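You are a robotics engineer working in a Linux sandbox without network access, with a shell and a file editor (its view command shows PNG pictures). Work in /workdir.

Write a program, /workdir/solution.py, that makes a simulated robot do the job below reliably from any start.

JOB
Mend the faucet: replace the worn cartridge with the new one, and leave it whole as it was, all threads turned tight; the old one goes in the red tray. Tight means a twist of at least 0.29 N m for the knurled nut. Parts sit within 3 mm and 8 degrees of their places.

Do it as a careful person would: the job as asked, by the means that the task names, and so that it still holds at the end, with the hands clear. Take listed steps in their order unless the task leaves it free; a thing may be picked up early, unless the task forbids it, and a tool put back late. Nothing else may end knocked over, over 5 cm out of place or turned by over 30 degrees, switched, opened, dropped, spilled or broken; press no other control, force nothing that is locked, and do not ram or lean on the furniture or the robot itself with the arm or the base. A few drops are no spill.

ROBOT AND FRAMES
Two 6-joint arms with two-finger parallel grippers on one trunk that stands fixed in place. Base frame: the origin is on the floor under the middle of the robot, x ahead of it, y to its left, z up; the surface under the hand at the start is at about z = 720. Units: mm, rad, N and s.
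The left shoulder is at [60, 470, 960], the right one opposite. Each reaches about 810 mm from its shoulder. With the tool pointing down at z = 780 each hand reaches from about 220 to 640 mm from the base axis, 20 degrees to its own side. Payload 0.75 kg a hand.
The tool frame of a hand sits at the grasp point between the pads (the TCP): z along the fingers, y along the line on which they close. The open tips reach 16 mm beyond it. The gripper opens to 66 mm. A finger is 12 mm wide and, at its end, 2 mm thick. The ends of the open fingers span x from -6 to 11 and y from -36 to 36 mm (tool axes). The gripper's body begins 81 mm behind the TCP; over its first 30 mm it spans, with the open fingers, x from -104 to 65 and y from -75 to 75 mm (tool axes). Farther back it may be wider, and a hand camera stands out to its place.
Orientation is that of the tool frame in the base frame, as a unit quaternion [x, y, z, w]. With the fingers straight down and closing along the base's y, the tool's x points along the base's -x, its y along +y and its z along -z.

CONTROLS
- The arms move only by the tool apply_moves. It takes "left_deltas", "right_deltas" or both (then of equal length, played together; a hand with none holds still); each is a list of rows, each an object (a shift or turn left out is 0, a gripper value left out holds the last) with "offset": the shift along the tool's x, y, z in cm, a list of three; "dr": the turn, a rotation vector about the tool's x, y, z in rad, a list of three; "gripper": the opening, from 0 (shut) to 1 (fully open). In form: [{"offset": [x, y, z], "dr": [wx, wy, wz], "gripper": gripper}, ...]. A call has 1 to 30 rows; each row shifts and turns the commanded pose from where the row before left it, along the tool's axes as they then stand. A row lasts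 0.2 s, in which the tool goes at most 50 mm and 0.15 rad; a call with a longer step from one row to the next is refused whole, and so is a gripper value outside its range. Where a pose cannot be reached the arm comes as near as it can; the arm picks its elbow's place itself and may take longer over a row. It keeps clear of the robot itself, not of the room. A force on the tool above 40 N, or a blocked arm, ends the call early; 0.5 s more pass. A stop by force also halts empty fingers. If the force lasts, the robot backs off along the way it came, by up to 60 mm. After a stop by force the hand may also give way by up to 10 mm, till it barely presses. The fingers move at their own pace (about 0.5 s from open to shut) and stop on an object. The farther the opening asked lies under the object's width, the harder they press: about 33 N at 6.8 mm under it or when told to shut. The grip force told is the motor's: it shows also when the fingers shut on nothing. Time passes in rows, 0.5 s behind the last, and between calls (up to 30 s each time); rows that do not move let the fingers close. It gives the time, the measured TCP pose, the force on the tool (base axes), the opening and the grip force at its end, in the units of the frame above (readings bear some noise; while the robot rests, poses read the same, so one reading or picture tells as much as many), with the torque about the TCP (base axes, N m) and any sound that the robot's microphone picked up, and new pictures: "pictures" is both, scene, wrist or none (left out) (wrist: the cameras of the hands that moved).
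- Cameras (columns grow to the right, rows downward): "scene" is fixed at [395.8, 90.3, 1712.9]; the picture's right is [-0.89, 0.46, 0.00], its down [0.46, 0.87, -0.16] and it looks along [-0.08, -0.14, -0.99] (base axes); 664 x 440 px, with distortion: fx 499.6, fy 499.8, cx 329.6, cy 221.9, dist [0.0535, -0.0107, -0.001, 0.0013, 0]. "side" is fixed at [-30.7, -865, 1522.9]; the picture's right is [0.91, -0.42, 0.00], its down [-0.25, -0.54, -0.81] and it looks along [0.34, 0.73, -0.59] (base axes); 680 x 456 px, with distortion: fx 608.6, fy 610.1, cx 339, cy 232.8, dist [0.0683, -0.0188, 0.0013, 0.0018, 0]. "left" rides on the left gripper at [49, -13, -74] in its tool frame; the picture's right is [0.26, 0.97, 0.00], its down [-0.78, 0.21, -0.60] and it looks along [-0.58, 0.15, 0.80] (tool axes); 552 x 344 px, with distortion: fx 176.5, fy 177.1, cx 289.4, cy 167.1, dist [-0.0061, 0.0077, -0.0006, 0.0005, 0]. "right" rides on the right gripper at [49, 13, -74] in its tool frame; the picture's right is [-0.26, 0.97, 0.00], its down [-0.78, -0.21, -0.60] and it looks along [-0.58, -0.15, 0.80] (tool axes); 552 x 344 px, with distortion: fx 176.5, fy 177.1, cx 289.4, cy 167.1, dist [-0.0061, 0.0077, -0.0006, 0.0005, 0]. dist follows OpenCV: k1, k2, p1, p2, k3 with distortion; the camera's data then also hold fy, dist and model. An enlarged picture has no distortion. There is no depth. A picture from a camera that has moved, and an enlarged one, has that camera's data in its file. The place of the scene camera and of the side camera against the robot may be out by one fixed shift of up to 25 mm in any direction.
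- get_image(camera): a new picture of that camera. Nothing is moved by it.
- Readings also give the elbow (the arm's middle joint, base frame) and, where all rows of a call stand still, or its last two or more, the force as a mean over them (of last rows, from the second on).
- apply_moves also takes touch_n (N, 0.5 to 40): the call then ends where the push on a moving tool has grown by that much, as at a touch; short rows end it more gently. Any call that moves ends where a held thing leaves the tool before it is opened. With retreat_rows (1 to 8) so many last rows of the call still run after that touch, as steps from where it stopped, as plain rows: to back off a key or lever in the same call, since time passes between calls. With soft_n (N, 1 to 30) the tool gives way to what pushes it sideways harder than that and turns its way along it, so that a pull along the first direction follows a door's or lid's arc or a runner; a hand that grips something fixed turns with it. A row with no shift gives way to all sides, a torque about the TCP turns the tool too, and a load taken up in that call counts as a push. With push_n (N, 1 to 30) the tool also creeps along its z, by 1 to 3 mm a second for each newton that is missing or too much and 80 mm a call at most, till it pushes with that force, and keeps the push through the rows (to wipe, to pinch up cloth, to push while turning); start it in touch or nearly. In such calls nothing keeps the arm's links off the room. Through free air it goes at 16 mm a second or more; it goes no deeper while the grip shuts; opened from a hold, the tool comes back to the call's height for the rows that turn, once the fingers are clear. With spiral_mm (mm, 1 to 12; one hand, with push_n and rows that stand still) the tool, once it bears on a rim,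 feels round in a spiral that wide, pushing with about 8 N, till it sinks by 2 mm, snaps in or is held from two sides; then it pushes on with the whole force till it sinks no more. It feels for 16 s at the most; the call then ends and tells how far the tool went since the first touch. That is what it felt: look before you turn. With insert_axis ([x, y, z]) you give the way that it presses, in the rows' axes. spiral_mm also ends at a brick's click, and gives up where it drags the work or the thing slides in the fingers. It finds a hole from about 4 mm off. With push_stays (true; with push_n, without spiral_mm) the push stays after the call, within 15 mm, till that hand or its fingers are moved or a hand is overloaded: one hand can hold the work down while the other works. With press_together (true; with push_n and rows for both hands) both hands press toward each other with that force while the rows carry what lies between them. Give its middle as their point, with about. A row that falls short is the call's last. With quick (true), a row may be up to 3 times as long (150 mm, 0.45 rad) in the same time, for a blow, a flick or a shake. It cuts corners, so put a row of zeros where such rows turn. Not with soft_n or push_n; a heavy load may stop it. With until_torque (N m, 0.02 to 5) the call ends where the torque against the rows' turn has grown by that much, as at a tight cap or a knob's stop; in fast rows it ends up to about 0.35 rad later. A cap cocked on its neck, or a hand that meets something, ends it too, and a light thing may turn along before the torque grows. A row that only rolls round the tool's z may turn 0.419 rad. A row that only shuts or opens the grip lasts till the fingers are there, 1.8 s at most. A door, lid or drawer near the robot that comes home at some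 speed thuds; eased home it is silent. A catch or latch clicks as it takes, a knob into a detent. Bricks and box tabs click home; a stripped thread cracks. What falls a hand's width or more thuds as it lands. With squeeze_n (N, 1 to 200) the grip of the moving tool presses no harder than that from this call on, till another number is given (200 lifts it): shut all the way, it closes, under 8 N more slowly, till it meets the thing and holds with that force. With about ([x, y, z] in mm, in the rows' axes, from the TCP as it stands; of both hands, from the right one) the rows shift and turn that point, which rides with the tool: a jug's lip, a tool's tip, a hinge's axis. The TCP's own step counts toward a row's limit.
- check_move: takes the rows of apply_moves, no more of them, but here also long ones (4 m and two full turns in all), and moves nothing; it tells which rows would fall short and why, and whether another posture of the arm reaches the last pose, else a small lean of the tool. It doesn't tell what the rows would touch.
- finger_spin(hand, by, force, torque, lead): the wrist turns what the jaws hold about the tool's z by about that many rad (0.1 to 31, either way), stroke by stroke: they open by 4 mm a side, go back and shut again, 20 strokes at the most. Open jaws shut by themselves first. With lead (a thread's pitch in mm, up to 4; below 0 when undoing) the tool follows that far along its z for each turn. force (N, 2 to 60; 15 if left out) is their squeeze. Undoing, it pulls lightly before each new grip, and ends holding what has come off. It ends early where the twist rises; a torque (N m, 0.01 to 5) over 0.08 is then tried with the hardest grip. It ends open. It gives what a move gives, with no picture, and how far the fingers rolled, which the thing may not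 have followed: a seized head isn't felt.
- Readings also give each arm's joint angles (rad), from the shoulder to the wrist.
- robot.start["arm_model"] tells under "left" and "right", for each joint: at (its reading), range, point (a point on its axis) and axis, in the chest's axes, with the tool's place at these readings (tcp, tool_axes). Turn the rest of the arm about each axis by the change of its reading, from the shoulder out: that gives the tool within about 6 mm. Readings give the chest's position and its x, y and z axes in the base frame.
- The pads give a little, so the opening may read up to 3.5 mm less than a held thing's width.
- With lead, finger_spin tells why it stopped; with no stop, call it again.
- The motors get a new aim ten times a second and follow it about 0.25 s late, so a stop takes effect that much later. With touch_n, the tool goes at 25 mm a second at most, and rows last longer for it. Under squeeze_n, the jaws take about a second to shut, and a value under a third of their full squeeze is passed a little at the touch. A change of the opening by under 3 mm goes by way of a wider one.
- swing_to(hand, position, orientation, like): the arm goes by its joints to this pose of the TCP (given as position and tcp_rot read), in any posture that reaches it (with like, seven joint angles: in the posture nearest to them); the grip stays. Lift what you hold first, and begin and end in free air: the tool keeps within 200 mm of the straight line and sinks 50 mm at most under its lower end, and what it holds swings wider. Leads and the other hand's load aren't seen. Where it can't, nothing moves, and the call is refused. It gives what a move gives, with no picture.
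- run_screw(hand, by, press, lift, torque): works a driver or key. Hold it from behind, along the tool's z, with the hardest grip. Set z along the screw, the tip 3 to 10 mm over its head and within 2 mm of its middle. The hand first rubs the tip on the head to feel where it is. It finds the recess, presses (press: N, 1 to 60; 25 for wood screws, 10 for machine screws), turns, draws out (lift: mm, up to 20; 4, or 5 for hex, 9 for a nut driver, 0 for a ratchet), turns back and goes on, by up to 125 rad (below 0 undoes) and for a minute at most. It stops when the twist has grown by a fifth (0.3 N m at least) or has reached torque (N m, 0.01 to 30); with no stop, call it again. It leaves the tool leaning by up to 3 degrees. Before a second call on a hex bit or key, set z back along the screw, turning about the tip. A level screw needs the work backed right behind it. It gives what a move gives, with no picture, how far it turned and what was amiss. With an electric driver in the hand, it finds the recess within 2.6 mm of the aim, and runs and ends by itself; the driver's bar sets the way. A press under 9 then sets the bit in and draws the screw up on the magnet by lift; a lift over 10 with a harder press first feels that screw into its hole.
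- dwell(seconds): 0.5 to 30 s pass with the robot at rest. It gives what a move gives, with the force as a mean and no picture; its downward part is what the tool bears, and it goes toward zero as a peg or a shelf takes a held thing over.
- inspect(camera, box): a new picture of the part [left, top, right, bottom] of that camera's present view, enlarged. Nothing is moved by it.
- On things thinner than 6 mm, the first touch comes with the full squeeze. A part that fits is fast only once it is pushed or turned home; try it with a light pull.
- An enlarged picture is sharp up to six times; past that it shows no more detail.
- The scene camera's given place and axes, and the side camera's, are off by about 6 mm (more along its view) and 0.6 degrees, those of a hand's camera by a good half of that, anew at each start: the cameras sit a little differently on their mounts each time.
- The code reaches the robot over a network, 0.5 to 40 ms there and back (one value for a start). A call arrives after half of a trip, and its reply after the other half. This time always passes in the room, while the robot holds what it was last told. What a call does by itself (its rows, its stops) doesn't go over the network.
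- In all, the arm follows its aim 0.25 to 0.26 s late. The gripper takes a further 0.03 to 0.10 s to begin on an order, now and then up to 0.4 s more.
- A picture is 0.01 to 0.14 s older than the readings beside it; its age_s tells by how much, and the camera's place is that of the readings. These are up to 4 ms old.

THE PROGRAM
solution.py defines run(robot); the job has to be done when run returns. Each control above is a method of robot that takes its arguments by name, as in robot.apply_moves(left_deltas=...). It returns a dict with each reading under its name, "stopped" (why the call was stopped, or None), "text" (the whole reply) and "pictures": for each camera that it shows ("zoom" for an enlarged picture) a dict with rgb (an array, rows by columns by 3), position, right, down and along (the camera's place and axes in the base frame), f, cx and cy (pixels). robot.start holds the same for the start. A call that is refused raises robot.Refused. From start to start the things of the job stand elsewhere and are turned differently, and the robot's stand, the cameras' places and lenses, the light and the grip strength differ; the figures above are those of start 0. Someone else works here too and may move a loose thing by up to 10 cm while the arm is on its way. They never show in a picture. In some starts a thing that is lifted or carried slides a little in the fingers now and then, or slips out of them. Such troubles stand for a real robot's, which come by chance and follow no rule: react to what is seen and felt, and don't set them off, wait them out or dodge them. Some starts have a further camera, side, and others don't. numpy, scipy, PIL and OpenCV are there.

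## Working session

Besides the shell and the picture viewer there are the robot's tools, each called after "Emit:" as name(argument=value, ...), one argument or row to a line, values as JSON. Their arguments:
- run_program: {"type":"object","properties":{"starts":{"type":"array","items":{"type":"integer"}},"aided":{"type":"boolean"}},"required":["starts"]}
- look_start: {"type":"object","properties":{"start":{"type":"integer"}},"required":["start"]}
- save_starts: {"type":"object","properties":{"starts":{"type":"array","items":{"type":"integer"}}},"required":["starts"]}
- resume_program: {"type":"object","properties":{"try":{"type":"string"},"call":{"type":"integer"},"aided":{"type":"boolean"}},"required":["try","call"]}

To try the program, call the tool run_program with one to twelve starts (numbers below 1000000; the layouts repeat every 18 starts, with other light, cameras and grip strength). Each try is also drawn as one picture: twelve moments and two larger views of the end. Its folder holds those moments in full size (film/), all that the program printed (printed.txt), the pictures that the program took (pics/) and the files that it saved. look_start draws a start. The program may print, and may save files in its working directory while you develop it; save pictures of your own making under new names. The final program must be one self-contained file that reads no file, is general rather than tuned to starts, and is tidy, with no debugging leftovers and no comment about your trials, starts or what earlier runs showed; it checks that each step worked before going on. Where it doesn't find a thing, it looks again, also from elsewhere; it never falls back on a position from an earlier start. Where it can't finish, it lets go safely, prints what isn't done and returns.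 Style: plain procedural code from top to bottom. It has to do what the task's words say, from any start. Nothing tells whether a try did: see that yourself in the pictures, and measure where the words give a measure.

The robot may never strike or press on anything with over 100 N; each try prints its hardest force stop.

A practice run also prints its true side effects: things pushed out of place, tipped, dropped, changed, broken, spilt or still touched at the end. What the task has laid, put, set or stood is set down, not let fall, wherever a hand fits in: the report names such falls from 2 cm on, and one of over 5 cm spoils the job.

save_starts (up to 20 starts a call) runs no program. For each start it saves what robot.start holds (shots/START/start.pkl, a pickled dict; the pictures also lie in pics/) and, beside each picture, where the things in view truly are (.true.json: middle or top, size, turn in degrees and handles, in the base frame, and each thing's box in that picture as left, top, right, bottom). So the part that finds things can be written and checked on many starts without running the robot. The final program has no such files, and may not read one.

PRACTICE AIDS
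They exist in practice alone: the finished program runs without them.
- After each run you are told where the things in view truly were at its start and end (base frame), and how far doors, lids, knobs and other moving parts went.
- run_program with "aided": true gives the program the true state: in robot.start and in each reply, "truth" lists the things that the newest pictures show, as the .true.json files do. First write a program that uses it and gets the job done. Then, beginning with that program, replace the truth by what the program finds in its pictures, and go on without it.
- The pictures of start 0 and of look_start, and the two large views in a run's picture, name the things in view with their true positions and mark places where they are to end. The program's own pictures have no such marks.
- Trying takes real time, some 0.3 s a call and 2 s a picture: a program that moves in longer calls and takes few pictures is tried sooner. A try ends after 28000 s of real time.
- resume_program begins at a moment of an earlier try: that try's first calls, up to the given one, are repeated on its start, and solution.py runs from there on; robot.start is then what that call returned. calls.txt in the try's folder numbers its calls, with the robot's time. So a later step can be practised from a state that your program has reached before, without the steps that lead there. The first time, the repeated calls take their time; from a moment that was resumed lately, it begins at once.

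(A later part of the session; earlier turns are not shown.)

```bash
cd /workdir && sed -n 520,1100p solution.py
```

```text
    """The part of the hand camera's picture that holds a ball."""
    lens = bot.robot.start['pictures'][arm.name]
    size = np.array(lens['rgb'].shape[1::-1])
    seen = carry(inverse(tool_pose(arm) @ arm.mount), place)
    middle = np.array([lens['cx'], lens['cy']]) + lens['f'] * seen[:2] / seen[2]
    half = size / size[1] * np.clip(lens['f'] * radius * length(seen) / seen[2] ** 2, 35, 150)
    middle = np.clip(middle, half, size - half)
    return np.r_[middle - half, middle + half]


def camera_pose(picture):
    axes = np.array([picture['right'], picture['down'], picture['along']]).T
    return frame(picture['position'], Rotation.from_matrix(axes).as_matrix())


def project(view, points):
    seen = carry(inverse(view.pose), points)
    return view.centre + view.focal * seen[..., :2] / np.maximum(seen[..., 2:], 1.0)


def within(view, pixels, border=3):
    size = np.array(view.image.shape[1::-1])
    return ((pixels >= border) & (pixels <= size - 1 - border)).all(-1)


def sample(image, pixels):
    pixels = pixels.astype(np.float32)
    return cv2.remap(image, pixels[..., 0], pixels[..., 1], cv2.INTER_LINEAR, borderMode=cv2.BORDER_REPLICATE)


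def hidden(points, eye, screens):
    """Which points have a solid piece of these posed shapes between them and the eye."""
    result = np.zeros(len(points), bool)
    for shape, pose in screens:
        start = carry(inverse(pose), points)
        ray = carry(inverse(pose), eye) - start
        for faces in [part.faces for part in shape if part.faces is not None]:
            rate = ray @ faces[:, :3].T + 1e-9
            crossing = -(start @ faces[:, :3].T + faces[:, 3] + 0.25) / rate
            enters = np.where(rate < 0, crossing, 0).max(1)
            leaves = np.where(rate > 0, crossing, 1).min(1)
            result |= enters < leaves
    return result


def uncovered(view, screens):
    """A mask of the pixels that the fingers and these posed shapes leave free."""
    clear = np.ones(view.image.shape[:2], np.float32)
    for shape, pose in [(fingers(view.arm.width, 2.0, 78.0)[:2], view.tool)] + screens:
        for part in shape:
            corners = project(view, carry(pose, part.corners)).clip(-2000, 2500).astype(np.int32)
            cv2.fillConvexPoly(clear, cv2.convexHull(corners), 0)
    return cv2.erode(clear, np.ones((13, 13)))


def outline(view, shape, pose, screens=(), spacing=4.0):
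    """Visible points on the pieces' outlines, with their outward normals in the picture."""
    points, normals, owners = [np.zeros((0, 3))], [np.zeros((0, 2))], []
    for index, part in enumerate(shape):
        if part.look is None:
            continue
        pixels = project(view, carry(pose, part.corners)).clip(-2000, 2500)
        loop = cv2.convexHull(pixels.astype(np.float32), returnPoints=False)[:, 0]
        loop = np.r_[loop, loop[0]]
        sides = np.diff(pixels[loop], axis=0)
        run = np.r_[0, np.cumsum(length(sides))]
        marks = np.arange(spacing / 2, run[-1], spacing)
        side = np.searchsorted(run, marks) - 1
        share = ((marks - run[side]) / length(sides)[side])[:, None]
        points.append(part.corners[loop[side]] * (1 - share) + part.corners[loop[side + 1]] * share)
        normals.append(unit(sides[side])[:, ::-1] * [1, -1])
        owners += [index] * len(marks)
    points, normals, owners = np.concatenate(points), np.concatenate(normals), np.array(owners, int)
    places, eye, looks = carry(pose, points), view.pose[:3, 3], np.array([part.look or 0 for part in shape])[owners]
    seen = within(view, project(view, places)) & ~hidden(places, eye, [*view.screens, *screens])
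    seen &= (looks == HOLE) | ~hidden(places, eye, [(shape, pose)])
    return SimpleNamespace(points=points[seen], normals=normals[seen], looks=looks[seen])


def edge_strength(slope, brightness):
    """From 0 to 1: how clear an edge this change of colour per pixel is."""
    grey = slope.mean(-1)
    size = np.sqrt(grey ** 2 + 1.5 * ((slope - grey[..., None]) ** 2).sum(-1)) / np.sqrt(brightness + 25)
    return size ** 2 / (size ** 2 + 0.3 ** 2)


def edge_maps(view):
    """Blurred edge strength by look, direction, row and column, at half size."""
    if view.maps is None:
        small = cv2.pyrDown(view.image)
        brightness = cv2.blur(small.mean(-1), (5, 5))
        across, down = [cv2.Sobel(small, -1, *order, scale=0.1) for order in ((1, 0), (0, 1))]
        view.maps = np.zeros((len(CONTRASTS), 16) + brightness.shape, np.float32)
        for index in range(8):
            slope = across * np.float32(np.cos(index * np.pi / 8)) + down * np.float32(np.sin(index * np.pi / 8))
            aligned = (slope ** 2).sum(-1) / ((across ** 2 + down ** 2).sum(-1) + 1e-3)
            strength = edge_strength(slope, brightness) * aligned ** 3
            for look, contrast in enumerate(CONTRASTS):
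                for half, sign in enumerate((1, -1)):
                    fitting = strength * (sign * (slope @ contrast) <= 0)
                    view.maps[look, index + 8 * half] = cv2.GaussianBlur(fitting, (0, 0), 0.9)
    return view.maps


def scan(view, shape, pose, shifts, screens=()):
    """How well the shape's outline meets edges at each of these shifts from the pose."""
    edge = outline(view, shape, pose, screens, 5.0)
    pick = slice(None, None, len(edge.points) // 160 + 1)
    pixels = project(view, carry(pose, edge.points[pick]) + shifts[:, None])
    inside = within(view, pixels)
    cells = np.rint(pixels * inside[..., None] / 2).astype(int)
    directions = np.rint(np.arctan2(*edge.normals[pick].T[::-1]) * 8 / np.pi).astype(int) % 16
    found = edge_maps(view)[edge.looks[pick], directions, cells[..., 1], cells[..., 0]]
    return (found * inside).sum(1) / (inside.shape[1] + 10)


def find_edges(view, edge, pose, reach):
    """The edge pixels within reach of the outline, along its normals, and their strengths."""
    pixels = project(view, carry(pose, edge.points))
    steps = np.arange(-reach - 3, reach + 3.1, 0.5)
    lines = pixels[:, None] + steps[:, None] * edge.normals[:, None]
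    along = edge.normals[:, None, ::-1] * [1, -1]
    colours = sum(sample(view.image, lines + along * shift) for shift in (-1.3, 0, 1.3)) / 3
    slope = 2 * ndimage.gaussian_filter1d(colours, 1.6, axis=1, order=1)
    strength = edge_strength(slope, colours.mean((1, 2))[:, None])
    before, here, after = strength[:, :-2], strength[:, 1:-1], strength[:, 2:]
    fitting = (slope[:, 1:-1] * CONTRASTS[edge.looks][:, None]).sum(-1) <= 0
    peaks = here * ((here >= before) & (here > after) & fitting & (np.abs(steps[1:-1]) <= reach))
    best = np.arange(len(pixels)), (peaks * np.exp(-0.7 * (steps[1:-1] / reach) ** 2)).argmax(1)
    bend = np.minimum(before[best] - 2 * here[best] + after[best], -1e-9)
    offset = steps[1:-1][best[1]] + 0.25 * np.clip((before[best] - after[best]) / bend, -1, 1)
    return pixels + offset[:, None] * edge.normals, peaks[best]


def refine(view, shape, pose, prior, doubt, screens, basis):
    """Fit a pose to the edges. doubt: how far it may shift and turn from prior, along the axes of basis."""
    axes = np.kron(np.eye(2), basis.T) / np.asarray(doubt)[:, None]
    for reach in (7, 5, 3, 2):
        edge = outline(view, shape, pose, screens)
        if len(edge.points) < 12:
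            return SimpleNamespace(pose=pose, quality=0.0, evidence=-np.inf)
        targets, strength = find_edges(view, edge, pose, reach)
        for _ in range(4):
            placed = carry(pose, edge.points)
            seen = carry(inverse(view.pose), placed)
            miss = ((targets - project(view, placed)) * edge.normals).sum(1)
            plane = np.c_[edge.normals, -(edge.normals * seen[:, :2]).sum(1) / seen[:, 2]]
            plane = view.focal / seen[:, 2:] * plane @ view.pose[:3, :3].T
            rates = np.c_[plane, np.cross(placed - pose[:3, 3], plane)]
            weight = strength / (1 + (miss / (0.25 * reach)) ** 2)
            certainty = rates.T * weight @ rates
            step = np.linalg.solve(certainty + axes.T @ axes,
                                   rates.T * weight @ miss + axes.T @ axes @ difference(prior, pose))
            pose = frame(pose[:3, 3] + step[:3], turn(step[3:]) @ pose[:3, :3])
    hits = np.minimum(1, 2 * strength) * np.exp(-0.5 * miss ** 2)
    return SimpleNamespace(pose=pose, quality=hits.sum() / (len(hits) + 5), evidence=(hits - 0.4).sum(),
                           certainty=certainty)


def grid(spans, step):
    """Shifts that fill a box of these half sizes."""
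    lines = [np.arange(-(span // step), span // step + 1) * step for span in spans]
    return np.stack(np.meshgrid(*lines), -1).reshape(-1, len(spans))


def best(results):
    return max(results, key=lambda result: result.quality)


def fit(view, shape, guesses, spans, doubt, screens=(), tries=3, basis=np.eye(3)):
    """Search around the guessed poses, refine the likeliest places and return the best fit."""
    step = max(0.8, 3.0 * length(guesses[0][:3, 3] - view.pose[:3, 3]) / view.focal)
    shifts = grid(spans, step)
    scores = np.array([scan(view, shape, guess, shifts, screens) for guess in guesses])
    results = []
    for _ in range(tries):
        index, cell = np.unravel_index(scores.argmax(), scores.shape)
        if scores[index, cell] < 0:
            break
        scores[index, length(shifts - shifts[cell]) < 3.1 * step] = -1
        guess = guesses[index]
        results.append(refine(view, shape, frame(shifts[cell]) @ guess, guess, doubt, screens, basis))
    return max(results, key=lambda result: result.evidence)


# ---------------------------------------------------------- the table from above

CELL = 3.0
CELLS = np.stack(np.meshgrid(np.arange(160, 720, CELL), np.arange(-660, 660, CELL), indexing='ij'), -1)


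def from_above(view, height):
    """The picture laid onto a level plane: the cells' colours and which of them it shows."""
    pixels = project(view, np.dstack([CELLS, np.full(CELLS.shape[:2], TABLE + height)]))
    clear = uncovered(view, [(view.arm.part.shape, view.tool @ view.arm.held)] if view.arm.part else [])
    near = length(CELLS - view.pose[:2, 3]) < 1.1 * (view.pose[2, 3] - TABLE)
    shown = near & within(view, pixels) & (sample(clear, pixels) > 0.99)
    return cv2.GaussianBlur(sample(view.image, pixels), (0, 0), 0.7) + 4, shown


def plate_coloured(colours, wood):
    red, green, blue = np.moveaxis(colours / wood, -1, 0)
    return (red < 0.7) & (blue > 1.28 * red) & (green < 0.53 * (red + blue))


def red_coloured(colours, wood):
    return (colours[..., 0] > 1.8 * colours[..., 1]) & (colours[..., 1] < 1.4 * colours[..., 2])


def blue_coloured(colours, wood):
    tint = colours / wood
    return ndimage.binary_closing(tint[..., 2] > 1.85 * tint[..., 0], iterations=2)


def patches(view, coloured, height, area):
    """The places of the patches of a colour that have about this area, the likeliest first."""
    colours, shown = from_above(view, height)
    mask = ndimage.binary_opening(coloured(colours, np.median(colours[shown], axis=0)) & shown)
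    labels, count = ndimage.label(mask)
    found = []
    for label in range(1, count + 1):
        middle, size, _ = cv2.minAreaRect(CELLS[labels == label].astype(np.float32))
        miss = np.abs(np.log((np.array(size) + CELL) / np.sqrt(area))).max()
        if miss < 0.65:
            found.append((miss, middle))
    return [np.r_[middle, TABLE] for _, middle in sorted(found)]


def map_table(view):
    """Note which of the cells in view are bare table."""
    colours, shown = from_above(view, 0)
    logs = np.log(colours)
    slope = np.hypot(*np.gradient(logs, axis=(0, 1))).max(-1)
    smooth = shown & (slope < np.clip(4 * np.median(slope[shown]), 0.05, 0.07))
    inner = smooth & (length(CELLS - view.pose[:2, 3]) < 250) & (CELLS[..., 0] > 240) & (np.abs(CELLS[..., 1]) < 500)
    if inner.any():
        change = logs - np.median(logs[inner], axis=0)
        wooden = (np.ptp(change, axis=-1) < 0.2) & (np.abs(change.mean(-1)) < 0.55)
        other = ndimage.binary_opening(shown & ~(smooth & wooden), np.ones((2, 2)))
        bot.bare[shown] = ~other[shown]


# ----------------------------------------------- getting to know the arms and the faucet

def start_up(robot):
    """Take both arms to their lookouts and find each camera's place against its own fingers."""
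    bot.robot, bot.reply = robot, robot.start
    bot.arms = [make_arm('right'), make_arm('left')]
    bot.bare = np.zeros(CELLS.shape[:2], bool)
    take_readings(robot.start)
    make_things()
    for arm in bot.arms:
        tool = frame(robot.start[arm.name + '_position'], chain(arm, arm.joints)[0][:3, :3])
        arm.mount = arm.given_mount = inverse(tool) @ camera_pose(robot.start['pictures'][arm.name])
        arm.aim = arm.joints - np.mean(play(arm), axis=0)
    for arm in bot.arms:
        travel(arm, lookout(arm, 0))
        mounts = []
        for opening in (30, 48, 66):
            set_fingers(arm, opening)
            view = look(arm, FINGER_BOX)
            view.screens = []
            found = fit(view, fingers(arm.width, 0.0, 38.0), [view.tool], (10, 10, 10), [3, 3, 3] + [0.001] * 3)
            mounts.append(inverse(found.pose) @ view.pose)
        arm.mount = frame(np.median(mounts, axis=0)[:3, 3], mounts[1][:3, :3])


def whole_faucet():
    return sum([placed(part.shape, part.seat) for part in bot.stack[-2:]], bot.faucet.shape)


def vantage(arm, place, lean, yaw, height):
    """A pose in which the fingers point at a faucet at this place, leant further where the reach asks for it."""
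    out = heading(arm, place)
    while True:
        pose = upright(place + UP * 100, out) @ frame(axes=turn([0, -lean, 0])) @ downward(UP * height / np.cos(lean), yaw)
        if slack(arm, pose) > 25 or lean > 40 * DEG:
            return pose
        lean += DEG


def sight_faucet(view, place, yaw, span):
    """Fit the faucet, within span of a place, to a picture whose camera pose may be far off."""
    shape, doubt, yaws = whole_faucet(), [30, 30, 30, 0.05, 0.05, 0.1], [yaw]
    if yaw is None:
        guesses = [upright(place, each * DEG) for each in range(0, 180, 5)]
        yaws = yaw_of(fit(view, shape[:1], guesses, (50, 50, 0), doubt).pose) + np.arange(4) * np.pi / 2
    results = []
    for each in yaws:
        guesses = [upright(place, each + change * span / 400) for change in (0, -1, 1)]
        plate = fit(view, shape[:1], guesses, (span, span, span), doubt, [(shape[1:], guesses[0])])
        guesses = [plate.pose @ frame(axes=turn(tilt * DEG)) for tilt in grid((span / 4.5, span / 4.5, 0), 2.0)]
        results.append(fit(view, shape, guesses, (4, 4, 0), doubt))
    return best(results)


def calibrate(sightings, view, found):
    """Add a sighting; fit the joints' offsets, the hands' seats and the faucet's place to all of them."""
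    noise = np.linalg.inv(found.certainty + 1e-6 * np.eye(6)) + np.diag([0.04] * 3 + [2e-6] * 3)
    sightings.append((view, inverse(view.tool) @ found.pose, np.linalg.cholesky(np.linalg.inv(noise)).T))
    spread = np.array([0.04] * 6 + [1.5, 1.5, 3.0] + [0.01] * 3)

    def misses(values):
        bot.faucet.pose = upright((*found.pose[:2, 3] + values[:2], TABLE), yaw_of(found.pose) + values[2] / 100)
        for arm, own in zip(bot.arms, values[3:].reshape(2, 12) * spread):
            arm.offsets, arm.fix = own[:6], frame(own[6:9], turn(own[9:]))
        return np.concatenate([weight @ difference(tool_pose(each.arm, each.joints) @ seen, bot.faucet.pose)
                               for each, seen, weight in sightings] + [values[3:]])

    values = least_squares(misses, np.zeros(27), diff_step=None, max_nfev=8).x
    return length(misses(values)[:-24].reshape(-1, 6)).max()


def study_faucet(place):
    """Look at a likely faucet from several sides with both hands; tell whether the sightings agree."""
    near = nearest_arm(place)
    far = other_arm(near)
    distant = [(0, 0.0, 210), (20, 0.8, 190), (20, -0.8, 140)]
    close = [(0, -2.1, 125), (0, 2.1, 115), (0, 0.0, 105)]
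    sightings, yaw = [], None
    for arm, tour in ((near, distant[:1]), (far, distant), (near, distant[1:] + close)):
        for lean, facing, height in tour:
            go(arm, vantage(arm, place, lean * DEG, facing, height))
            view = look(arm)
            found = sight_faucet(view, place, yaw, max(10, 40 - 14 * sum(each[0].arm is arm for each in sightings)))
            if found.quality > 0.62 and calibrate(sightings, view, found) > 15 or not sightings:
                return False
            place, yaw = bot.faucet.pose[:3, 3], yaw_of(bot.faucet.pose)
    for part in bot.stack:
        part.pose = bot.faucet.pose @ part.seat
    return len(sightings) >= 7 and sum(each[0].arm is far for each in sightings) >= 2


def search(coloured, height, area, confirm):
    """Look over the table from one lookout after another; tell whether confirm accepts a patch of this colour."""
    for index in list(range(len(LOOKOUTS))) * 2:
        for arm in bot.arms:
            go(arm, lookout(arm, index))
            if any(confirm(place) for place in patches(look(arm, WIDE_BOX), coloured, height, area)[:2]):
                return True
    return False


# ------------------------------------------------------------ keeping track of things

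ASKEW = 9 * DEG
FALLEN = 55 * DEG
TILES = [np.array([x, y, TABLE]) for x in (280, 420, 560) for y in range(-560, 561, 140)]


def level(pose, height=0.0):
    """The upright pose that shares with this one the point at a height on its axis."""
    return upright(carry(pose, UP * height) - UP * height, yaw_of(pose))


def stance(thing, height=0.0):
    return thing.pose if tilt_of(thing.pose) > ASKEW else level(thing.pose, height)


def place_of(part):
    return carry(part.pose, part.middle)


def others(*things):
    """The posed shapes of the faucet and the parts, apart from these."""
    return [(each.shape, each.pose) for each in [bot.faucet] + bot.parts
            if each.pose is not None and not any(each is thing for thing in things)]


def screens_for(view, thing):
    """The solids that may hide a thing in a picture."""
    held = view.arm.part
    return others(thing, held) + ([(held.shape, view.tool @ view.arm.held)] if held and held is not thing else [])


def match(view, thing, guesses, spans):
    """The best fit of the faucet or of a loose part round these guesses."""
    tilt = 0.08 if thing is bot.handle or tilt_of(guesses[0]) > ASKEW else 0.005
    doubt = [50, 50, max(5, spans[2] - 3), tilt, tilt, 0.2]
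    found = fit(view, thing.shape, guesses, spans, doubt, screens_for(view, thing), 5)
    return found


def weigh_marks(view, part, found):
    """Let a hole or the handle's dots, which tell a part and its way up, count extra in a fit's quality."""
    edge = outline(view, part.shape, found.pose, screens_for(view, part))
    marks = edge.looks != ANY
    if marks.any():
        strength = find_edges(view, edge, found.pose, 3)[1][marks]
        found.quality += 0.25 * (np.mean(strength > 0.4) - found.quality)
    return found


def shows(view, part, found, least):
    """Tell whether a fit is clear enough. A cartridge's neck must also be of one colour: blue for the new one only."""
    if part.facings is SQUARE:
        neck = sample(view.image, project(view, carry(found.pose, round_piece([(11, 38)]).corners)[None]))[0]
        dark, bright = np.percentile(neck.mean(1), (10, 90))
        red, _, blue = np.median(neck, axis=0)
        if bright > 6 * dark or (blue > 0.95 * red) != (part is bot.new):
            return False
    return found.quality > least


def see(view, thing, spans=(4, 4, 3), yaws=(0,), least=0.5):
    """Renew the pose of the faucet or of a loose part; tell whether the picture shows it there."""
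    found = match(view, thing, [stance(thing) @ upright((0, 0, 0), yaw * DEG) for yaw in yaws], spans)
    if found.quality < least:
        return False
    if thing is bot.faucet:
        for part in bot.stack:
            part.pose = found.pose @ inverse(thing.pose) @ part.pose
    thing.pose = found.pose
    return True


def see_faucet(view):
    if not (see(view, bot.faucet, least=0.65) or see(view, bot.faucet, (20, 20, 0), range(-15, 16, 3))):
        raise Mishap('the faucet is no longer where it was')


def see_seated(view, part):
    """Renew the pose of the topmost part; tell whether the picture shows it on the faucet's axis."""
    known = inverse(bot.faucet.pose) @ part.pose
    tilt = 0.05 if part is bot.handle else 0.005
    for low, high in ((known[2, 3], known[2, 3]), (part.home, part.rim)):
        guess = bot.faucet.pose @ upright(UP * (low + high) / 2, yaw_of(known))
        found = fit(view, part.shape, [guess], (1.1, 1.1, (high - low) / 2 + 3), [0.3, 0.3, 5, tilt, tilt, 0.2],
                    screens_for(view, part))
        if shows(view, part, weigh_marks(view, part, found) if part is bot.handle else found, part.seated):
            part.pose = found.pose
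            return True
    return False


def see_on_faucet(view, part):
    """Measure the topmost part; return its pose on the faucet."""
    see_faucet(view)
    if not see_seated(view, part):
        raise Mishap(f'the {part.name} does not sit on the faucet')
    return inverse(bot.faucet.pose) @ part.pose


def see_held(view):
    """Renew the pose of a part in the fingers, where it can slide and pivot."""
    arm = view.arm
    shape, results = placed(arm.part.shape, arm.held), []
    for span in (4, 12):
        guesses = [view.tool @ frame(axes=turn([0, pivot * DEG, 0])) for pivot in range(-2 * span, 2 * span + 1, 4)]
        results.append(fit(view, shape, guesses, (span, 2.5, span + 1), [5, 0.3, 5, 0.005, 0.1, 0.03],
                           screens_for(view, arm.part), span, view.tool[:3, :3]))
        found = best(results)
        if found.quality > 0.7:
            break
    if found.quality > 0.5:
        arm.held = inverse(view.tool) @ found.pose @ arm.held
    return found.quality > 0.5


def see_lug(view, part):
    """Turn a cartridge's pose by quarter turns so that its lug lies where the picture shows it."""
    poses = [part.pose @ upright((0, 0, 0), quarter * np.pi / 2) for quarter in range(4)]
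    scores = []
    for pose in poses:
        edge = outline(view, part.shape[-1:], pose, [(part.shape[:-1], pose)], 1.5)
        scores.append(find_edges(view, edge, pose, 2)[1].sum() / (len(edge.points) + 3) if len(edge.points) else 0)
    part.pose = poses[np.argmax(scores)]
    return max(scores) > sorted(scores)[-2] + 0.1


def look_down(arm, place, radius, height=CRUISE, facing=0.0):
    """Go above a place and take a picture of what lies round it."""
    go(arm, downward((*place[:2], height), heading(arm, place) + facing))
    return look(arm, box_round(arm, place, radius))


def find_faucet():
    """Renew the faucet's pose, looking from farther and farther off; return a close picture of it."""
    for span, least in ((6, 0.65), (25, 0.65), (110, 0.55), (110, 0.45)):
        view = look_down(worker(), bot.faucet.pose[:3, 3] + UP * 50, 100 + span, CRUISE + span - 6)
        if see(view, bot.faucet, (span, span, 1.6), grid([span / 3], 5)[:, 0], least):
            view = look_down(worker(), bot.faucet.pose[:3, 3] + UP * 50, 106)
            if see(view, bot.faucet, (8, 8, 3), least=least):
                return view
    raise Mishap('the faucet is out of sight')


def rests(part, place, tilt):
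    """The poses in which a part, tipped by so many degrees, rests on the table with its middle over a place."""
    yaws = [0] if part.facings is ROUND and tilt % 180 == 0 else range(0, 360, 6 if part is bot.handle else 12)
    tipped = frame(axes=turn([0, tilt * DEG, 0]) @ (part.seat[:3, :3] if tilt else np.eye(3))) @ frame(-part.middle)
    height = TABLE - carry(tipped, part.shape[0].corners)[:, 2].min()
    return [upright((*place[:2], height), yaw * DEG) @ tipped for yaw in yaws]


def leaning(part, pose, most):
    """The poses that lean from this one by up to so many degrees to any side, about the part's middle."""
    return [pose @ frame(part.middle, turn(tilt * DEG)) @ frame(-part.middle)
            for tilt in grid((most, most, 0), 12.5) if length(tilt) < most + 7]


def match_resting(view, part, place, spans):
    """The best fit of a part that rests near a place, any way up."""
    results = []
    for tilt in part.tilts:
        results.append(weigh_marks(view, part, match(view, part, rests(part, place, tilt), spans)))
        if results[-1].quality > 0.8:
            break
    return best(results)


def sight_part(part, place, span):
    """Tell whether a part rests within span of a place, and renew its pose if so."""
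    radius = 95 if part is bot.handle else 50
    view = look_down(nearest_arm(place), np.r_[place[:2], TABLE + 20], radius + span, CRUISE + span)
    edge_maps(view)[:] *= cv2.pyrDown(uncovered(view, others(part, bot.faucet)))
    found = match_resting(view, part, place, (span, span, 0))
    for facing in (0.0, 1.5, -1.5):
        if found.quality < part.loose - 0.15:
            return False
        place = carry(found.pose, part.middle)
        view = look_down(nearest_arm(place), place + UP * 12, radius, facing=facing)
        found = match_resting(view, part, place, (8, 8, 8))
        if found.quality < part.loose + 0.05:
            tipped = weigh_marks(view, part, match(view, part, leaning(part, found.pose, 25), (8, 8, 8)))
            found = tipped if tipped.quality > found.quality + 0.1 else found
        if any(length((pose[:3, 3] - place)[:2]) < 25 for _, pose in others(part)):
            return False
        if shows(view, part, found, part.loose):
            part.pose = found.pose
            if part.facings is not SQUARE or tilt_of(part.pose) > ASKEW or see_lug(view, part):
                return True
    return False


def sight_on_faucet(part):
    """Tell whether a part sits on the faucet's axis or hangs askew on its top, and renew its pose if so."""
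    view = find_faucet()
    bot.stack = [other for other in bot.stack if other is not part]
    if see_seated(view, part):
        bot.stack.append(part)
        return True
    perch = bot.faucet.pose @ upright(UP * (part.rim + 3), yaw_of(part.pose) - yaw_of(bot.faucet.pose))
    found = match(view, part, leaning(part, perch, 38), (18, 18, 14))
    if not shows(view, part, found, part.seated + 0.04):
        return False
    part.pose = found.pose
    return True


def comb_table(part, place):
    """Look for a part all over the table, outward from a place."""
    if not any(sight_part(part, tile, 80) for tile in sorted(TILES, key=lambda tile: length(tile - place))):
        raise Lost(f'the {part.name} was not found')


def find_part(part):
    """Renew the pose of a part, wherever it has got to."""
    place = place_of(part)
    if length((place - bot.faucet.pose[:3, 3])[:2]) < 45 and sight_on_faucet(part):
        return
    if not (sight_part(part, place, 15) or sight_part(part, place, 105)):
        comb_table(part, place)


def find_tray():
    """Renew the pose of the middle of the red tray's floor."""
    def confirm(place):
        go(nearest_arm(place), downward((*place[:2], CRUISE + 130), heading(nearest_arm(place), place)))
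        places = patches(look(nearest_arm(place), WIDE_BOX), red_coloured, 10, 130 * 160)
        bot.tray = upright(places[0] + UP * 4) if places else None
        return bool(places)

    if not search(red_coloured, 10, 130 * 160, confirm):
        raise Lost('the red tray was not found')


# ------------------------------------------------------------------ handling parts

HANDY = 45.0
```

```bash
cd /workdir && sed -n 1100,1700p solution.py
```

```text
def facing_out(arm, part, pose):
    """A round part may stand at any yaw: take the one that suits the arm."""
    if part.facings is not ROUND or tilt_of(pose) > ASKEW:
        return pose
    return pose @ upright((0, 0, 0), heading(arm, pose[:3, 3]) - yaw_of(pose))


def tool_for(arm, pose):
    """The tool's pose that brings the held part to a pose."""
    return facing_out(arm, arm.part, pose) @ inverse(arm.held)


def hold_at(part, facing, lean):
    """The tool's pose in a part's frame, from its yaw and its lean about the closing line in degrees."""
    touch = (part.grip - 16.7 + part.top) / 2
    height = touch if abs(lean * DEG) < FALLEN else part.middle[2] / 2
    return downward(UP * height, facing * DEG) @ frame(axes=turn([0, lean * DEG, 0])) @ frame((-2.5, 0, touch - part.grip))


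def awkwardness(arm, tool):
    """What it costs that a pose is near the end of the arm's reach or of its wrist's roll."""
    return max(0, 28 - slack(arm, tool)) + 500 * (abs(wrap(heading(arm, carry(tool, arm.wrist)) - yaw_of(tool))) > 2.7)


def choose_hold(arm, part, goals):
    """The cheapest hold on a part that is to go to these goals, clear of all else, and what it costs."""
    stand = facing_out(arm, part, stance(part, part.grip))
    fallen = tilt_of(stand) > FALLEN
    facings = part.facings if not fallen else (0, 180) if part is bot.handle else ROUND
    hand = fingers(opening_for(part), 3.0, 98.0)[:2] + [block((-114, 75), (-85, 85), (-200, -71))]
    obstacles = [carry(pose, each.corners) for shape, pose in others(part) for each in shape]
    obstacles += [carry(bot.faucet.pose, grid((65, 75, 0), 5) + UP * 12), grid((0, 660, 0), 10) + PLATFORM_EDGE]
    obstacles = np.concatenate(obstacles)
    options = []
    for facing in facings:
        for lean in range(-180, 180, 3) if fallen else range(-24, 25):
            hold = hold_at(part, facing, lean)
            cost = max(180 - tilt_of(stand @ hold) / DEG, 0 if fallen else abs(lean))
            if cost > (45 if fallen else 56):
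                continue
            cost += awkwardness(arm, raised(stand @ hold, 20))
            cost += 8 * abs(wrap((facing - facings[0]) * DEG)) * (tilt_of(stand) < ASKEW)
            cost += sum(30 * (line @ (stand @ hold)[:3, 1]) ** 4 for line in part.failed_lines)
            for goal in goals:
                cost += awkwardness(arm, facing_out(arm, part, goal) @ hold_at(part, facing * (facings is not ROUND), lean))
            if stand[2, 3] < TABLE + 60:
                points = carry(inverse(stand @ hold), obstacles)
                cost += 3 * sum(max(0, -(points @ each.faces[:, :3].T + each.faces[:, 3]).max(1).min()) for each in hand)
            options.append((cost, hold))
    return min(options, key=lambda option: option[0])


def opening_for(part):
    return 60 if tilt_of(part.pose) > FALLEN and part.facings is SQUARE else min(66, part.width + 22)


def grasp(arm, part, hold):
    """Lower the open fingers round a part, looking on the way, and shut them."""
    def goal(height):
        return raised(facing_out(arm, part, stance(part, part.grip)) @ hold, height)

    def check(spans):
        view = look(arm)
        if part in bot.stack:
            see_on_faucet(view, part)
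        elif not see(view, part, spans):
            raise Mishap(f'the {part.name} is no longer where it was')

    go(arm, goal(0), opening_for(part))
    travel(arm, goal(max(0, part.top - part.grip) + 32), 16)
    check((8, 8, 6))
    settle(arm, goal(20), 2.5)
    creep(arm, goal(8), -2.0, 6.0)
    check((3, 3, 3))
    if creep(arm, goal(1.5), -2.0, 2.0) > 3:
        part.failed_lines.append(tool_pose(arm)[:3, 1])
        raise Mishap(f'the fingers do not get down round the {part.name}')
    settle(arm, goal(0), 0.8, 3.0)
    shut_on(arm, part)
    part.failed_lines.clear()


def shut_on(arm, part):
    set_fingers(arm, 0)
    held = inverse(tool_pose(arm)) @ part.pose
    by_body = part.facings is SQUARE and tilt_of(held) < np.pi - FALLEN
    if abs(arm.width - (35 if by_body else part.width)) > 2.5:
        raise Mishap(f'the fingers missed the {part.name}')
    held[1, 3] -= carry(held, part.middle)[1]
    arm.part, arm.held = part, held @ upright((0, 0, 0), yaw_of(inverse(held)) * (part.facings is ROUND))


def let_go(arm):
    part, arm.part = arm.part, None
    part.pose = tool_pose(arm) @ arm.held
    relax(arm)
    set_fingers(arm, arm.width + 16)


def lift(arm, height, force=6.0):
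    """Draw the tool straight up; tell whether it got there."""
    return creep(arm, raised(tool_pose(arm), height), force, 4.0) < 1


def held_height(arm):
    """How far the held part's foot is above the faucet's."""
    return carry(inverse(bot.faucet.pose) @ tool_pose(arm), arm.held[:3, 3])[2]


def draw_off(arm):
    """Lift the held part off the faucet, till it is clear of the cartridge's stem."""
    part = arm.part
    for force in (7.0, 10.0, 14.0):
        if lift(arm, part.rim + 3 - held_height(arm), force):
            break
        wiggle(arm, 4.0, 2 * DEG)
    else:
        raise Mishap(f'the {part.name} does not come off')
    if part is not bot.stack[0]:
        lift(arm, 146 - held_height(arm))
    bot.stack.remove(part)


def pick_up(arm, part, hold):
    if part is bot.nut and part in bot.stack:
        undo_nut(arm)
    else:
        grasp(arm, part, hold)
    if part in bot.stack:
        draw_off(arm)
    elif tilt_of(part.pose) > ASKEW:
        lift(arm, 30)
    rise(arm)
    see_held(look(arm))


def room_for(part):
    """For each cell, how much room the fingers would have round the part if it stood there."""
    room = ndimage.distance_transform_edt(np.pad(bot.bare, 1))[1:-1, 1:-1] * CELL
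    bulks = [(carry(bot.faucet.pose, (0, along, 0)), size - part.grip) for along, size in ((0, 125), (110, 70), (180, 70))]
    for place, size in bulks + [(pose[:3, 3], 30) for _, pose in others(part)]:
        room = np.minimum(room, length(CELLS - place[:2]) - size)
    if part is bot.handle:
        room = np.minimum(room, ndimage.shift(room, -60 / CELL * bot.faucet.pose[:2, 1], order=1) + 15)
    return room


def survey(arm):
    for index in range(len(LOOKOUTS)):
        go(arm, lookout(arm, index))
        map_table(look(arm, WIDE_BOX))


def resting(arm, place):
    """The pose in which to leave the held part at a place: upright, unless it was picked up lying."""
    pose = downward(place, heading(arm, place)) @ arm.held
    if tilt_of(pose) < FALLEN:
        return upright(place, yaw_of(bot.faucet.pose))
    return raised(pose, TABLE - carry(pose, arm.part.shape[0].corners)[:, 2].min())


def free_spot(arm, shared):
    """Carry the held part to a bare place, which both arms reach if it is shared and only this one if not."""
    own, other = [length(CELLS - each.shoulder[:2]) for each in (arm, other_arm(arm))]
    allowed = (np.maximum(own, other) < 590) if shared else (own > 270) & (own < 560)
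    allowed &= CELLS[..., 0] > PLATFORM_EDGE[0] + (95 if arm.part.grip < 50 else 55)
    reach = np.maximum(own, other) - 80 if shared else own
    effort = reach if shared else length(CELLS - bot.faucet.pose[:2, 3]) + 400 * (other < 625)
    effort = effort + 8 * np.maximum(0, reach - 470)
    for _ in range(10):
        room = room_for(arm.part)
        merit = np.where(allowed & (room > 42), np.minimum(room, 80) - 0.08 * effort, -np.inf)
        cell = np.unravel_index(merit.argmax(), room.shape)
        if not allowed[cell]:
            survey(arm)
            continue
        spot = resting(arm, np.r_[CELLS[cell], TABLE])
        go(arm, tool_for(arm, raised(spot, 220)))
        map_table(look(arm, WIDE_BOX))
        if room_for(arm.part)[cell] > max(40, min(room[cell], 80) - 15):
            return spot
        allowed &= length(CELLS - CELLS[cell]) > 40
    raise Mishap(f'there is no free place for the {arm.part.name}')


def hover(arm, spot):
    """Bring the held part just above a spot."""
    go(arm, tool_for(arm, spot))
    see_held(look(arm))
    travel(arm, tool_for(arm, raised(spot, 25)), 16)


def put_down(arm, spot):
    """Lower the held part until it stands, and leave it there."""
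    part = arm.part
    see_held(look(arm))
    settle(arm, tool_for(arm, raised(spot, 20)), 4.0)
    if not 1 < creep(arm, tool_for(arm, raised(spot, -18)), -1.5) < 30:
        raise Mishap(f'the {part.name} found no level ground')
    let_go(arm)
    if tilt_of(part.pose) < FALLEN:
        part.pose = level(part.pose)
    see(look(arm), part)
    lift(arm, part.top - part.grip + 20)
    rise(arm)


def park(arm, shared=False):
    spot = free_spot(arm, shared)
    hover(arm, spot)
    put_down(arm, spot)


def home_in(arm, pose, pace, opening=None):
    """Travel to a pose in which the hand's weight may make the wrist hang, and make up for that."""
    travel(arm, pose, pace, opening)
    for _ in range(4):
        error = difference(pose, tool_pose(arm))
        if length(error[:3]) < 2.5 and length(error[3:]) < 0.03:
            break
        send(arm, np.linspace(arm.aim, arm.aim + 0.8 * (joints_for(arm, pose, arm.joints) - arm.joints), 4)[1:])


def back_off(arm):
    set_fingers(arm, 66)
    travel(arm, tool_pose(arm) @ frame(-UP * 70), 10)


def pass_over(giver):
    """Hold a fallen part's top toward the other hand, which takes it from that side."""
    part, taker = giver.part, other_arm(giver)

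    def twisted(arm, tool):
        joints = joints_for(arm, tool)
        return abs(joints[3]) + 0.5 * abs(joints[5]) + 10 * max(0, joints[4] - 1.9) + 10 * max(0, 0.3 - joints[4])

    meeting = frame(MEETING, turn([giver.side * np.pi / 2, 0, 0]))
    offers = [meeting @ upright(-part.middle, spin * DEG) @ inverse(giver.held) for spin in range(0, 360, 10)]
    offer = min(offers, key=lambda tool: twisted(giver, tool) + 20 * tool[2, 2] * (part.facings is SQUARE))
    go(giver, downward(MEETING, heading(giver, MEETING)))
    home_in(giver, offer, 25)
    see_held(look(giver))
    part.pose = tool_pose(giver) @ giver.held
    for distance, span in ((110, 32), (60, 12), (30, 5)):
        holds = [hold_at(part, facing, 0) for facing in (SQUARE if part.facings is SQUARE else (90, -90))]
        hold = min(holds, key=lambda each: twisted(taker, part.pose @ each) + 2 * (part.pose @ each)[2, 0])
        home_in(taker, part.pose @ raised(hold, distance), distance / 4, 66)
        view = look(taker, box_round(taker, place_of(part), 70 + span))
        if not see(view, part, [span] * 3, range(-45, 45, 15) if part.facings is SQUARE and span > 5 else [0], 0.45):
            raise Mishap(f'the {taker.name} hand does not see the {part.name} in the other one')
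    home_in(taker, part.pose @ hold, 6)
    shut_on(taker, part)
    giver.part = None
    back_off(giver)
    taker.held = inverse(hold) @ upright((0, 0, 0), yaw_of(hold) * (part.facings is ROUND))
    go(taker, downward(MEETING, heading(taker, MEETING)))
    see_held(look(taker))


def fetch(arm, part, goals):
    """Get a part into this hand, fit for these goals. If it lies badly or out of reach, first stand it elsewhere."""
    for moves in range(4):
        find_part(part)
        cost, hold = choose_hold(arm, part, goals)
        mover = nearest_arm(place_of(part))
        on_top = part.pose[2, 3] > TABLE + 60
        if (mover is arm and part in bot.stack) if on_top else cost < HANDY * (1 + moves) and tilt_of(part.pose) < ASKEW:
            return pick_up(arm, part, hold)
        pick_up(mover, part, choose_hold(mover, part, [raised(bot.faucet.pose, part.rim + 20)] if on_top else [])[1])
        if tilt_of(part.pose) > FALLEN:
            pass_over(mover)
            mover = other_arm(mover)
        park(mover, shared=mover is not arm)
    raise Mishap(f'the {part.name} does not stay where it is put')


# ------------------------------------------------------------------------ the nut

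PITCH = 1.5
THREAD = 4.5
TIGHT = 0.5


def roll_to(arm, angle):
    """Roll the last joint to an angle, counted clockwise from the middle of its range."""
    for step in (0.25, 0.15, 0.1):
        if not roll(arm, angle + arm.side * arm.aim[5], step):
            return
    raise Mishap(f'the {arm.name} hand is blocked')


def nut_pose(arm, height=0.0):
    """The tool's pose, at its present yaw, that puts the last joint's axis on the nut's."""
    place = bot.nut.pose[:3, 3] + UP * (bot.nut.grip + height + arm.fix[2, 3])
    return downward(place, yaw_of(tool_pose(arm) @ inverse(arm.fix))) @ arm.fix


def regrip_nut(arm, angle):
    """Roll the open fingers to an angle, centre them on the nut and shut them; return the nut's turn from its seat."""
    roll_to(arm, angle)
    height = see_on_faucet(look(arm), bot.nut)[2, 3]
    settle(arm, nut_pose(arm), 0.7, 4.0, 8)
    shut_on(arm, bot.nut)
    relax(arm)
    return (height - bot.nut.home) / PITCH * 2 * np.pi


def undo_nut(arm):
    """Unscrew the nut, no farther than it takes, and end holding it."""
    limit = arm.roll_limit - 0.2
    go(arm, downward(bot.nut.pose[:3, 3], heading(arm, bot.nut.pose[:3, 3])), 62)
    travel(arm, nut_pose(arm, 45), 16)
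    see_on_faucet(look(arm), bot.nut)
    settle(arm, nut_pose(arm, 35), 2.5)
    creep(arm, nut_pose(arm, 4), -2.0, 6.0)
    for stroke in range(8):
        left = max(0.0, THREAD / PITCH * 2 * np.pi - regrip_nut(arm, limit))
        free = limit if stroke == 0 and left < 2 else limit - left - 1.2
        for angle in np.arange(free, -limit, -0.8):
            roll_to(arm, angle)
            if lift(arm, 6, 3.0):
                return
            relax(arm)
        if free <= -limit:
            roll_to(arm, -limit)
        let_go(arm)
    raise Mishap('the nut does not come off')


def twist(arm):
    return abs(bot.reply[arm.name + '_wrist_torque'][2])


def tighten_nut(arm):
    """Screw the nut down, the last bit in small steps, until it resists the wanted twist."""
    limit = arm.roll_limit - 0.2
    for _ in range(8):
        left = regrip_nut(arm, -limit)
        creep(arm, raised(tool_pose(arm), -5), -0.5)
        stopped = roll(arm, np.clip(left - 1.0, 0.1, 2 * limit - 0.3), step=0.2, until_torque=0.3)
        firm = 0
        while ('torque' in (stopped or '') or left < 2 * limit) and firm < 2 and -arm.side * arm.aim[5] < limit:
            roll(arm, np.interp(twist(arm), [0.15, TIGHT], [8, 1]) * DEG)
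            firm = firm + 1 if twist(arm) > TIGHT else 0
        reached = twist(arm)
        let_go(arm)
        if firm == 2:
            print(f'The nut holds against {reached:.2f} N m.')
            return
    raise Mishap('the nut does not get tight')


# ------------------------------------------------------------------------ the job

def lower_onto_faucet(arm, depth):
    """Line the held part up by sight, then let it feel its way down till its foot is at this height."""
    part = arm.part

    def goal(height):
        return tool_for(arm, bot.faucet.pose @ frame(UP * height))

    def measure():
        view = look(arm)
        if not see_held(view):
            raise Mishap(f'the {part.name} is askew in the fingers')
        see_faucet(view)

    def sink(force):
        creep(arm, raised(tool_pose(arm), depth - 1 - held_height(arm)), -force, 2.5)
        return held_height(arm)

    go(arm, goal(0))
    measure()
    clear = 152 if bot.stack else part.rim + 14
    travel(arm, goal(clear + 5), 12)
    settle(arm, goal(clear), 1.5)
    bot.stack.append(part)
    creep(arm, goal(part.rim + 10), -1.0, 5.0)
    for _ in range(4):
        measure()
        for height in (6, 3.5):
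            creep(arm, goal(part.rim + height), -0.5, 1.5)
            settle(arm, goal(part.rim + height), 0.45, tries=5)
        creep(arm, goal(part.rim - 2), -0.3, 1.5)
        for size in (3, 5, 6, 0):
            if sink(0.5) < part.rim - 3 and sink(3.0) < depth + 1.5:
                return
            if size:
                wiggle(arm, size, size * DEG)
        lift(arm, part.rim + 7 - held_height(arm), 7.0)
    raise Mishap(f'the {part.name} did not go into its place')


def check_seat(arm, part, above=0.0):
    """Make sure by sight that a part sits at its place on the faucet, or so far above it."""
    pose = see_on_faucet(look(arm), part)
    tolerance = 1.5 if part.facings is ROUND else 2.4 if part.facings is SQUARE else 4.5
    turned = part.facings is not ROUND and abs(yaw_of(pose)) > 6.5 * DEG
    if turned or abs(pose[2, 3] - part.home - above) > tolerance:
        raise Mishap(f'the {part.name} does not sit right')


def put_on(part):
    find_faucet()
    arm = worker()
    fetch(arm, part, [raised(bot.faucet.pose, part.rim + 20)])
    lower_onto_faucet(arm, part.home + THREAD * (part is bot.nut or part is bot.dome))
    creep(arm, raised(tool_pose(arm), -10), -7.0 if part is bot.dome or part is bot.handle else -2.0, 4.0)
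    let_go(arm)
    if part is bot.nut:
        check_seat(arm, part, THREAD)
        tighten_nut(arm)
    lift(arm, part.top - part.grip + 22)
    check_seat(arm, part)


def take_off(part):
    find_faucet()
    fetch(worker(), part, [raised(bot.faucet.pose, part.rim + 20)])
    park(worker())


def over_tray(arm):
    colours, shown = from_above(look(arm, WIDE_BOX), 4)
    near = shown & (length(CELLS - bot.tray[:2, 3]) < 42)
    return near.sum() > 50 and red_coloured(colours[near], None).mean() > 0.9


def in_tray(part):
    find_tray()
    find_part(part)
    return length((place_of(part) - bot.tray[:3, 3])[:2]) < 45


def discard(part):
    find_tray()
    arm = nearest_arm(bot.tray[:3, 3])
    fetch(arm, part, [])
    hover(arm, bot.tray)
    if not over_tray(arm):
        raise Mishap('the red tray is no longer where it was')
    put_down(arm, bot.tray)
    if not in_tray(part):
        raise Mishap(f'the {part.name} is not in the red tray')


def check_tray(part):
    if not in_tray(part):
        discard(part)


def take_stock(spare):
    """Find the faucet, the spare part and the free places on the table."""
    if not search(plate_coloured, 12, 130 * 150, study_faucet):
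        raise Lost('the faucet was not found')
    if not search(blue_coloured, 40, 38 * 38, lambda place: sight_part(spare, place, 25)):
        comb_table(spare, bot.faucet.pose[:3, 3])
    survey(worker())


def clear_hands():
    """Leave what is held where it is safe, and take the hands up."""
    for arm in sorted(bot.arms, key=lambda arm: arm.part is not None):
        if arm.part in bot.stack and held_height(arm) > arm.part.rim - 3:
            draw_off(arm)
        if arm.part in bot.stack:
            let_go(arm)
        elif arm.part:
            park(arm)
        if tilt_of(tool_pose(arm)) < np.pi - FALLEN:
            back_off(arm)
        elif tool_pose(arm)[2, 3] < CRUISE - 30:
            relax(arm)
            set_fingers(arm, arm.width + 16 * (bot.reply[arm.name + '_grip_force'] > 5))
            lift(arm, 28)
            rise(arm)
        set_fingers(arm, 66)


def persist(step, *arguments):
    """Do a step; after a mishap, clear the hands and take it up again. Tell whether it is done."""
    for attempt in range(7):
        try:
            if attempt:
                clear_hands()
            step(*arguments)
            return True
        except (Mishap, bot.robot.Refused, ValueError, cv2.error) as mishap:
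            print(f'Setback: {mishap}.')
            if isinstance(mishap, Lost):
                break
    return False


def withdraw():
    clear_hands()
    for arm in sorted(bot.arms, key=lambda arm: tool_pose(arm)[2, 3]):
        rest(arm)


def run(robot):
    start_up(robot)
    covers = [bot.ring, bot.nut, bot.dome, bot.handle]
    steps = [(take_stock, bot.new, 'find the faucet and the {}')]
    steps += [(take_off, part, 'take the {} off') for part in covers[::-1]]
    steps += [(discard, bot.worn, 'put the {} in the red tray')]
    steps += [(put_on, part, 'fit the {}') for part in [bot.new] + covers]
    steps += [(check_tray, bot.worn, 'make sure that the {} is in the red tray')]
    while steps and persist(*steps[0][:2]):
        steps.pop(0)
    if not persist(withdraw):
        print('The hands may not be clear.')
    if steps:
        print('Not done: ' + '; '.join(text.format(part.name) for _, part, text in steps) + '.')
    else:
        print('The faucet is mended and the worn cartridge is in the red tray.')
```

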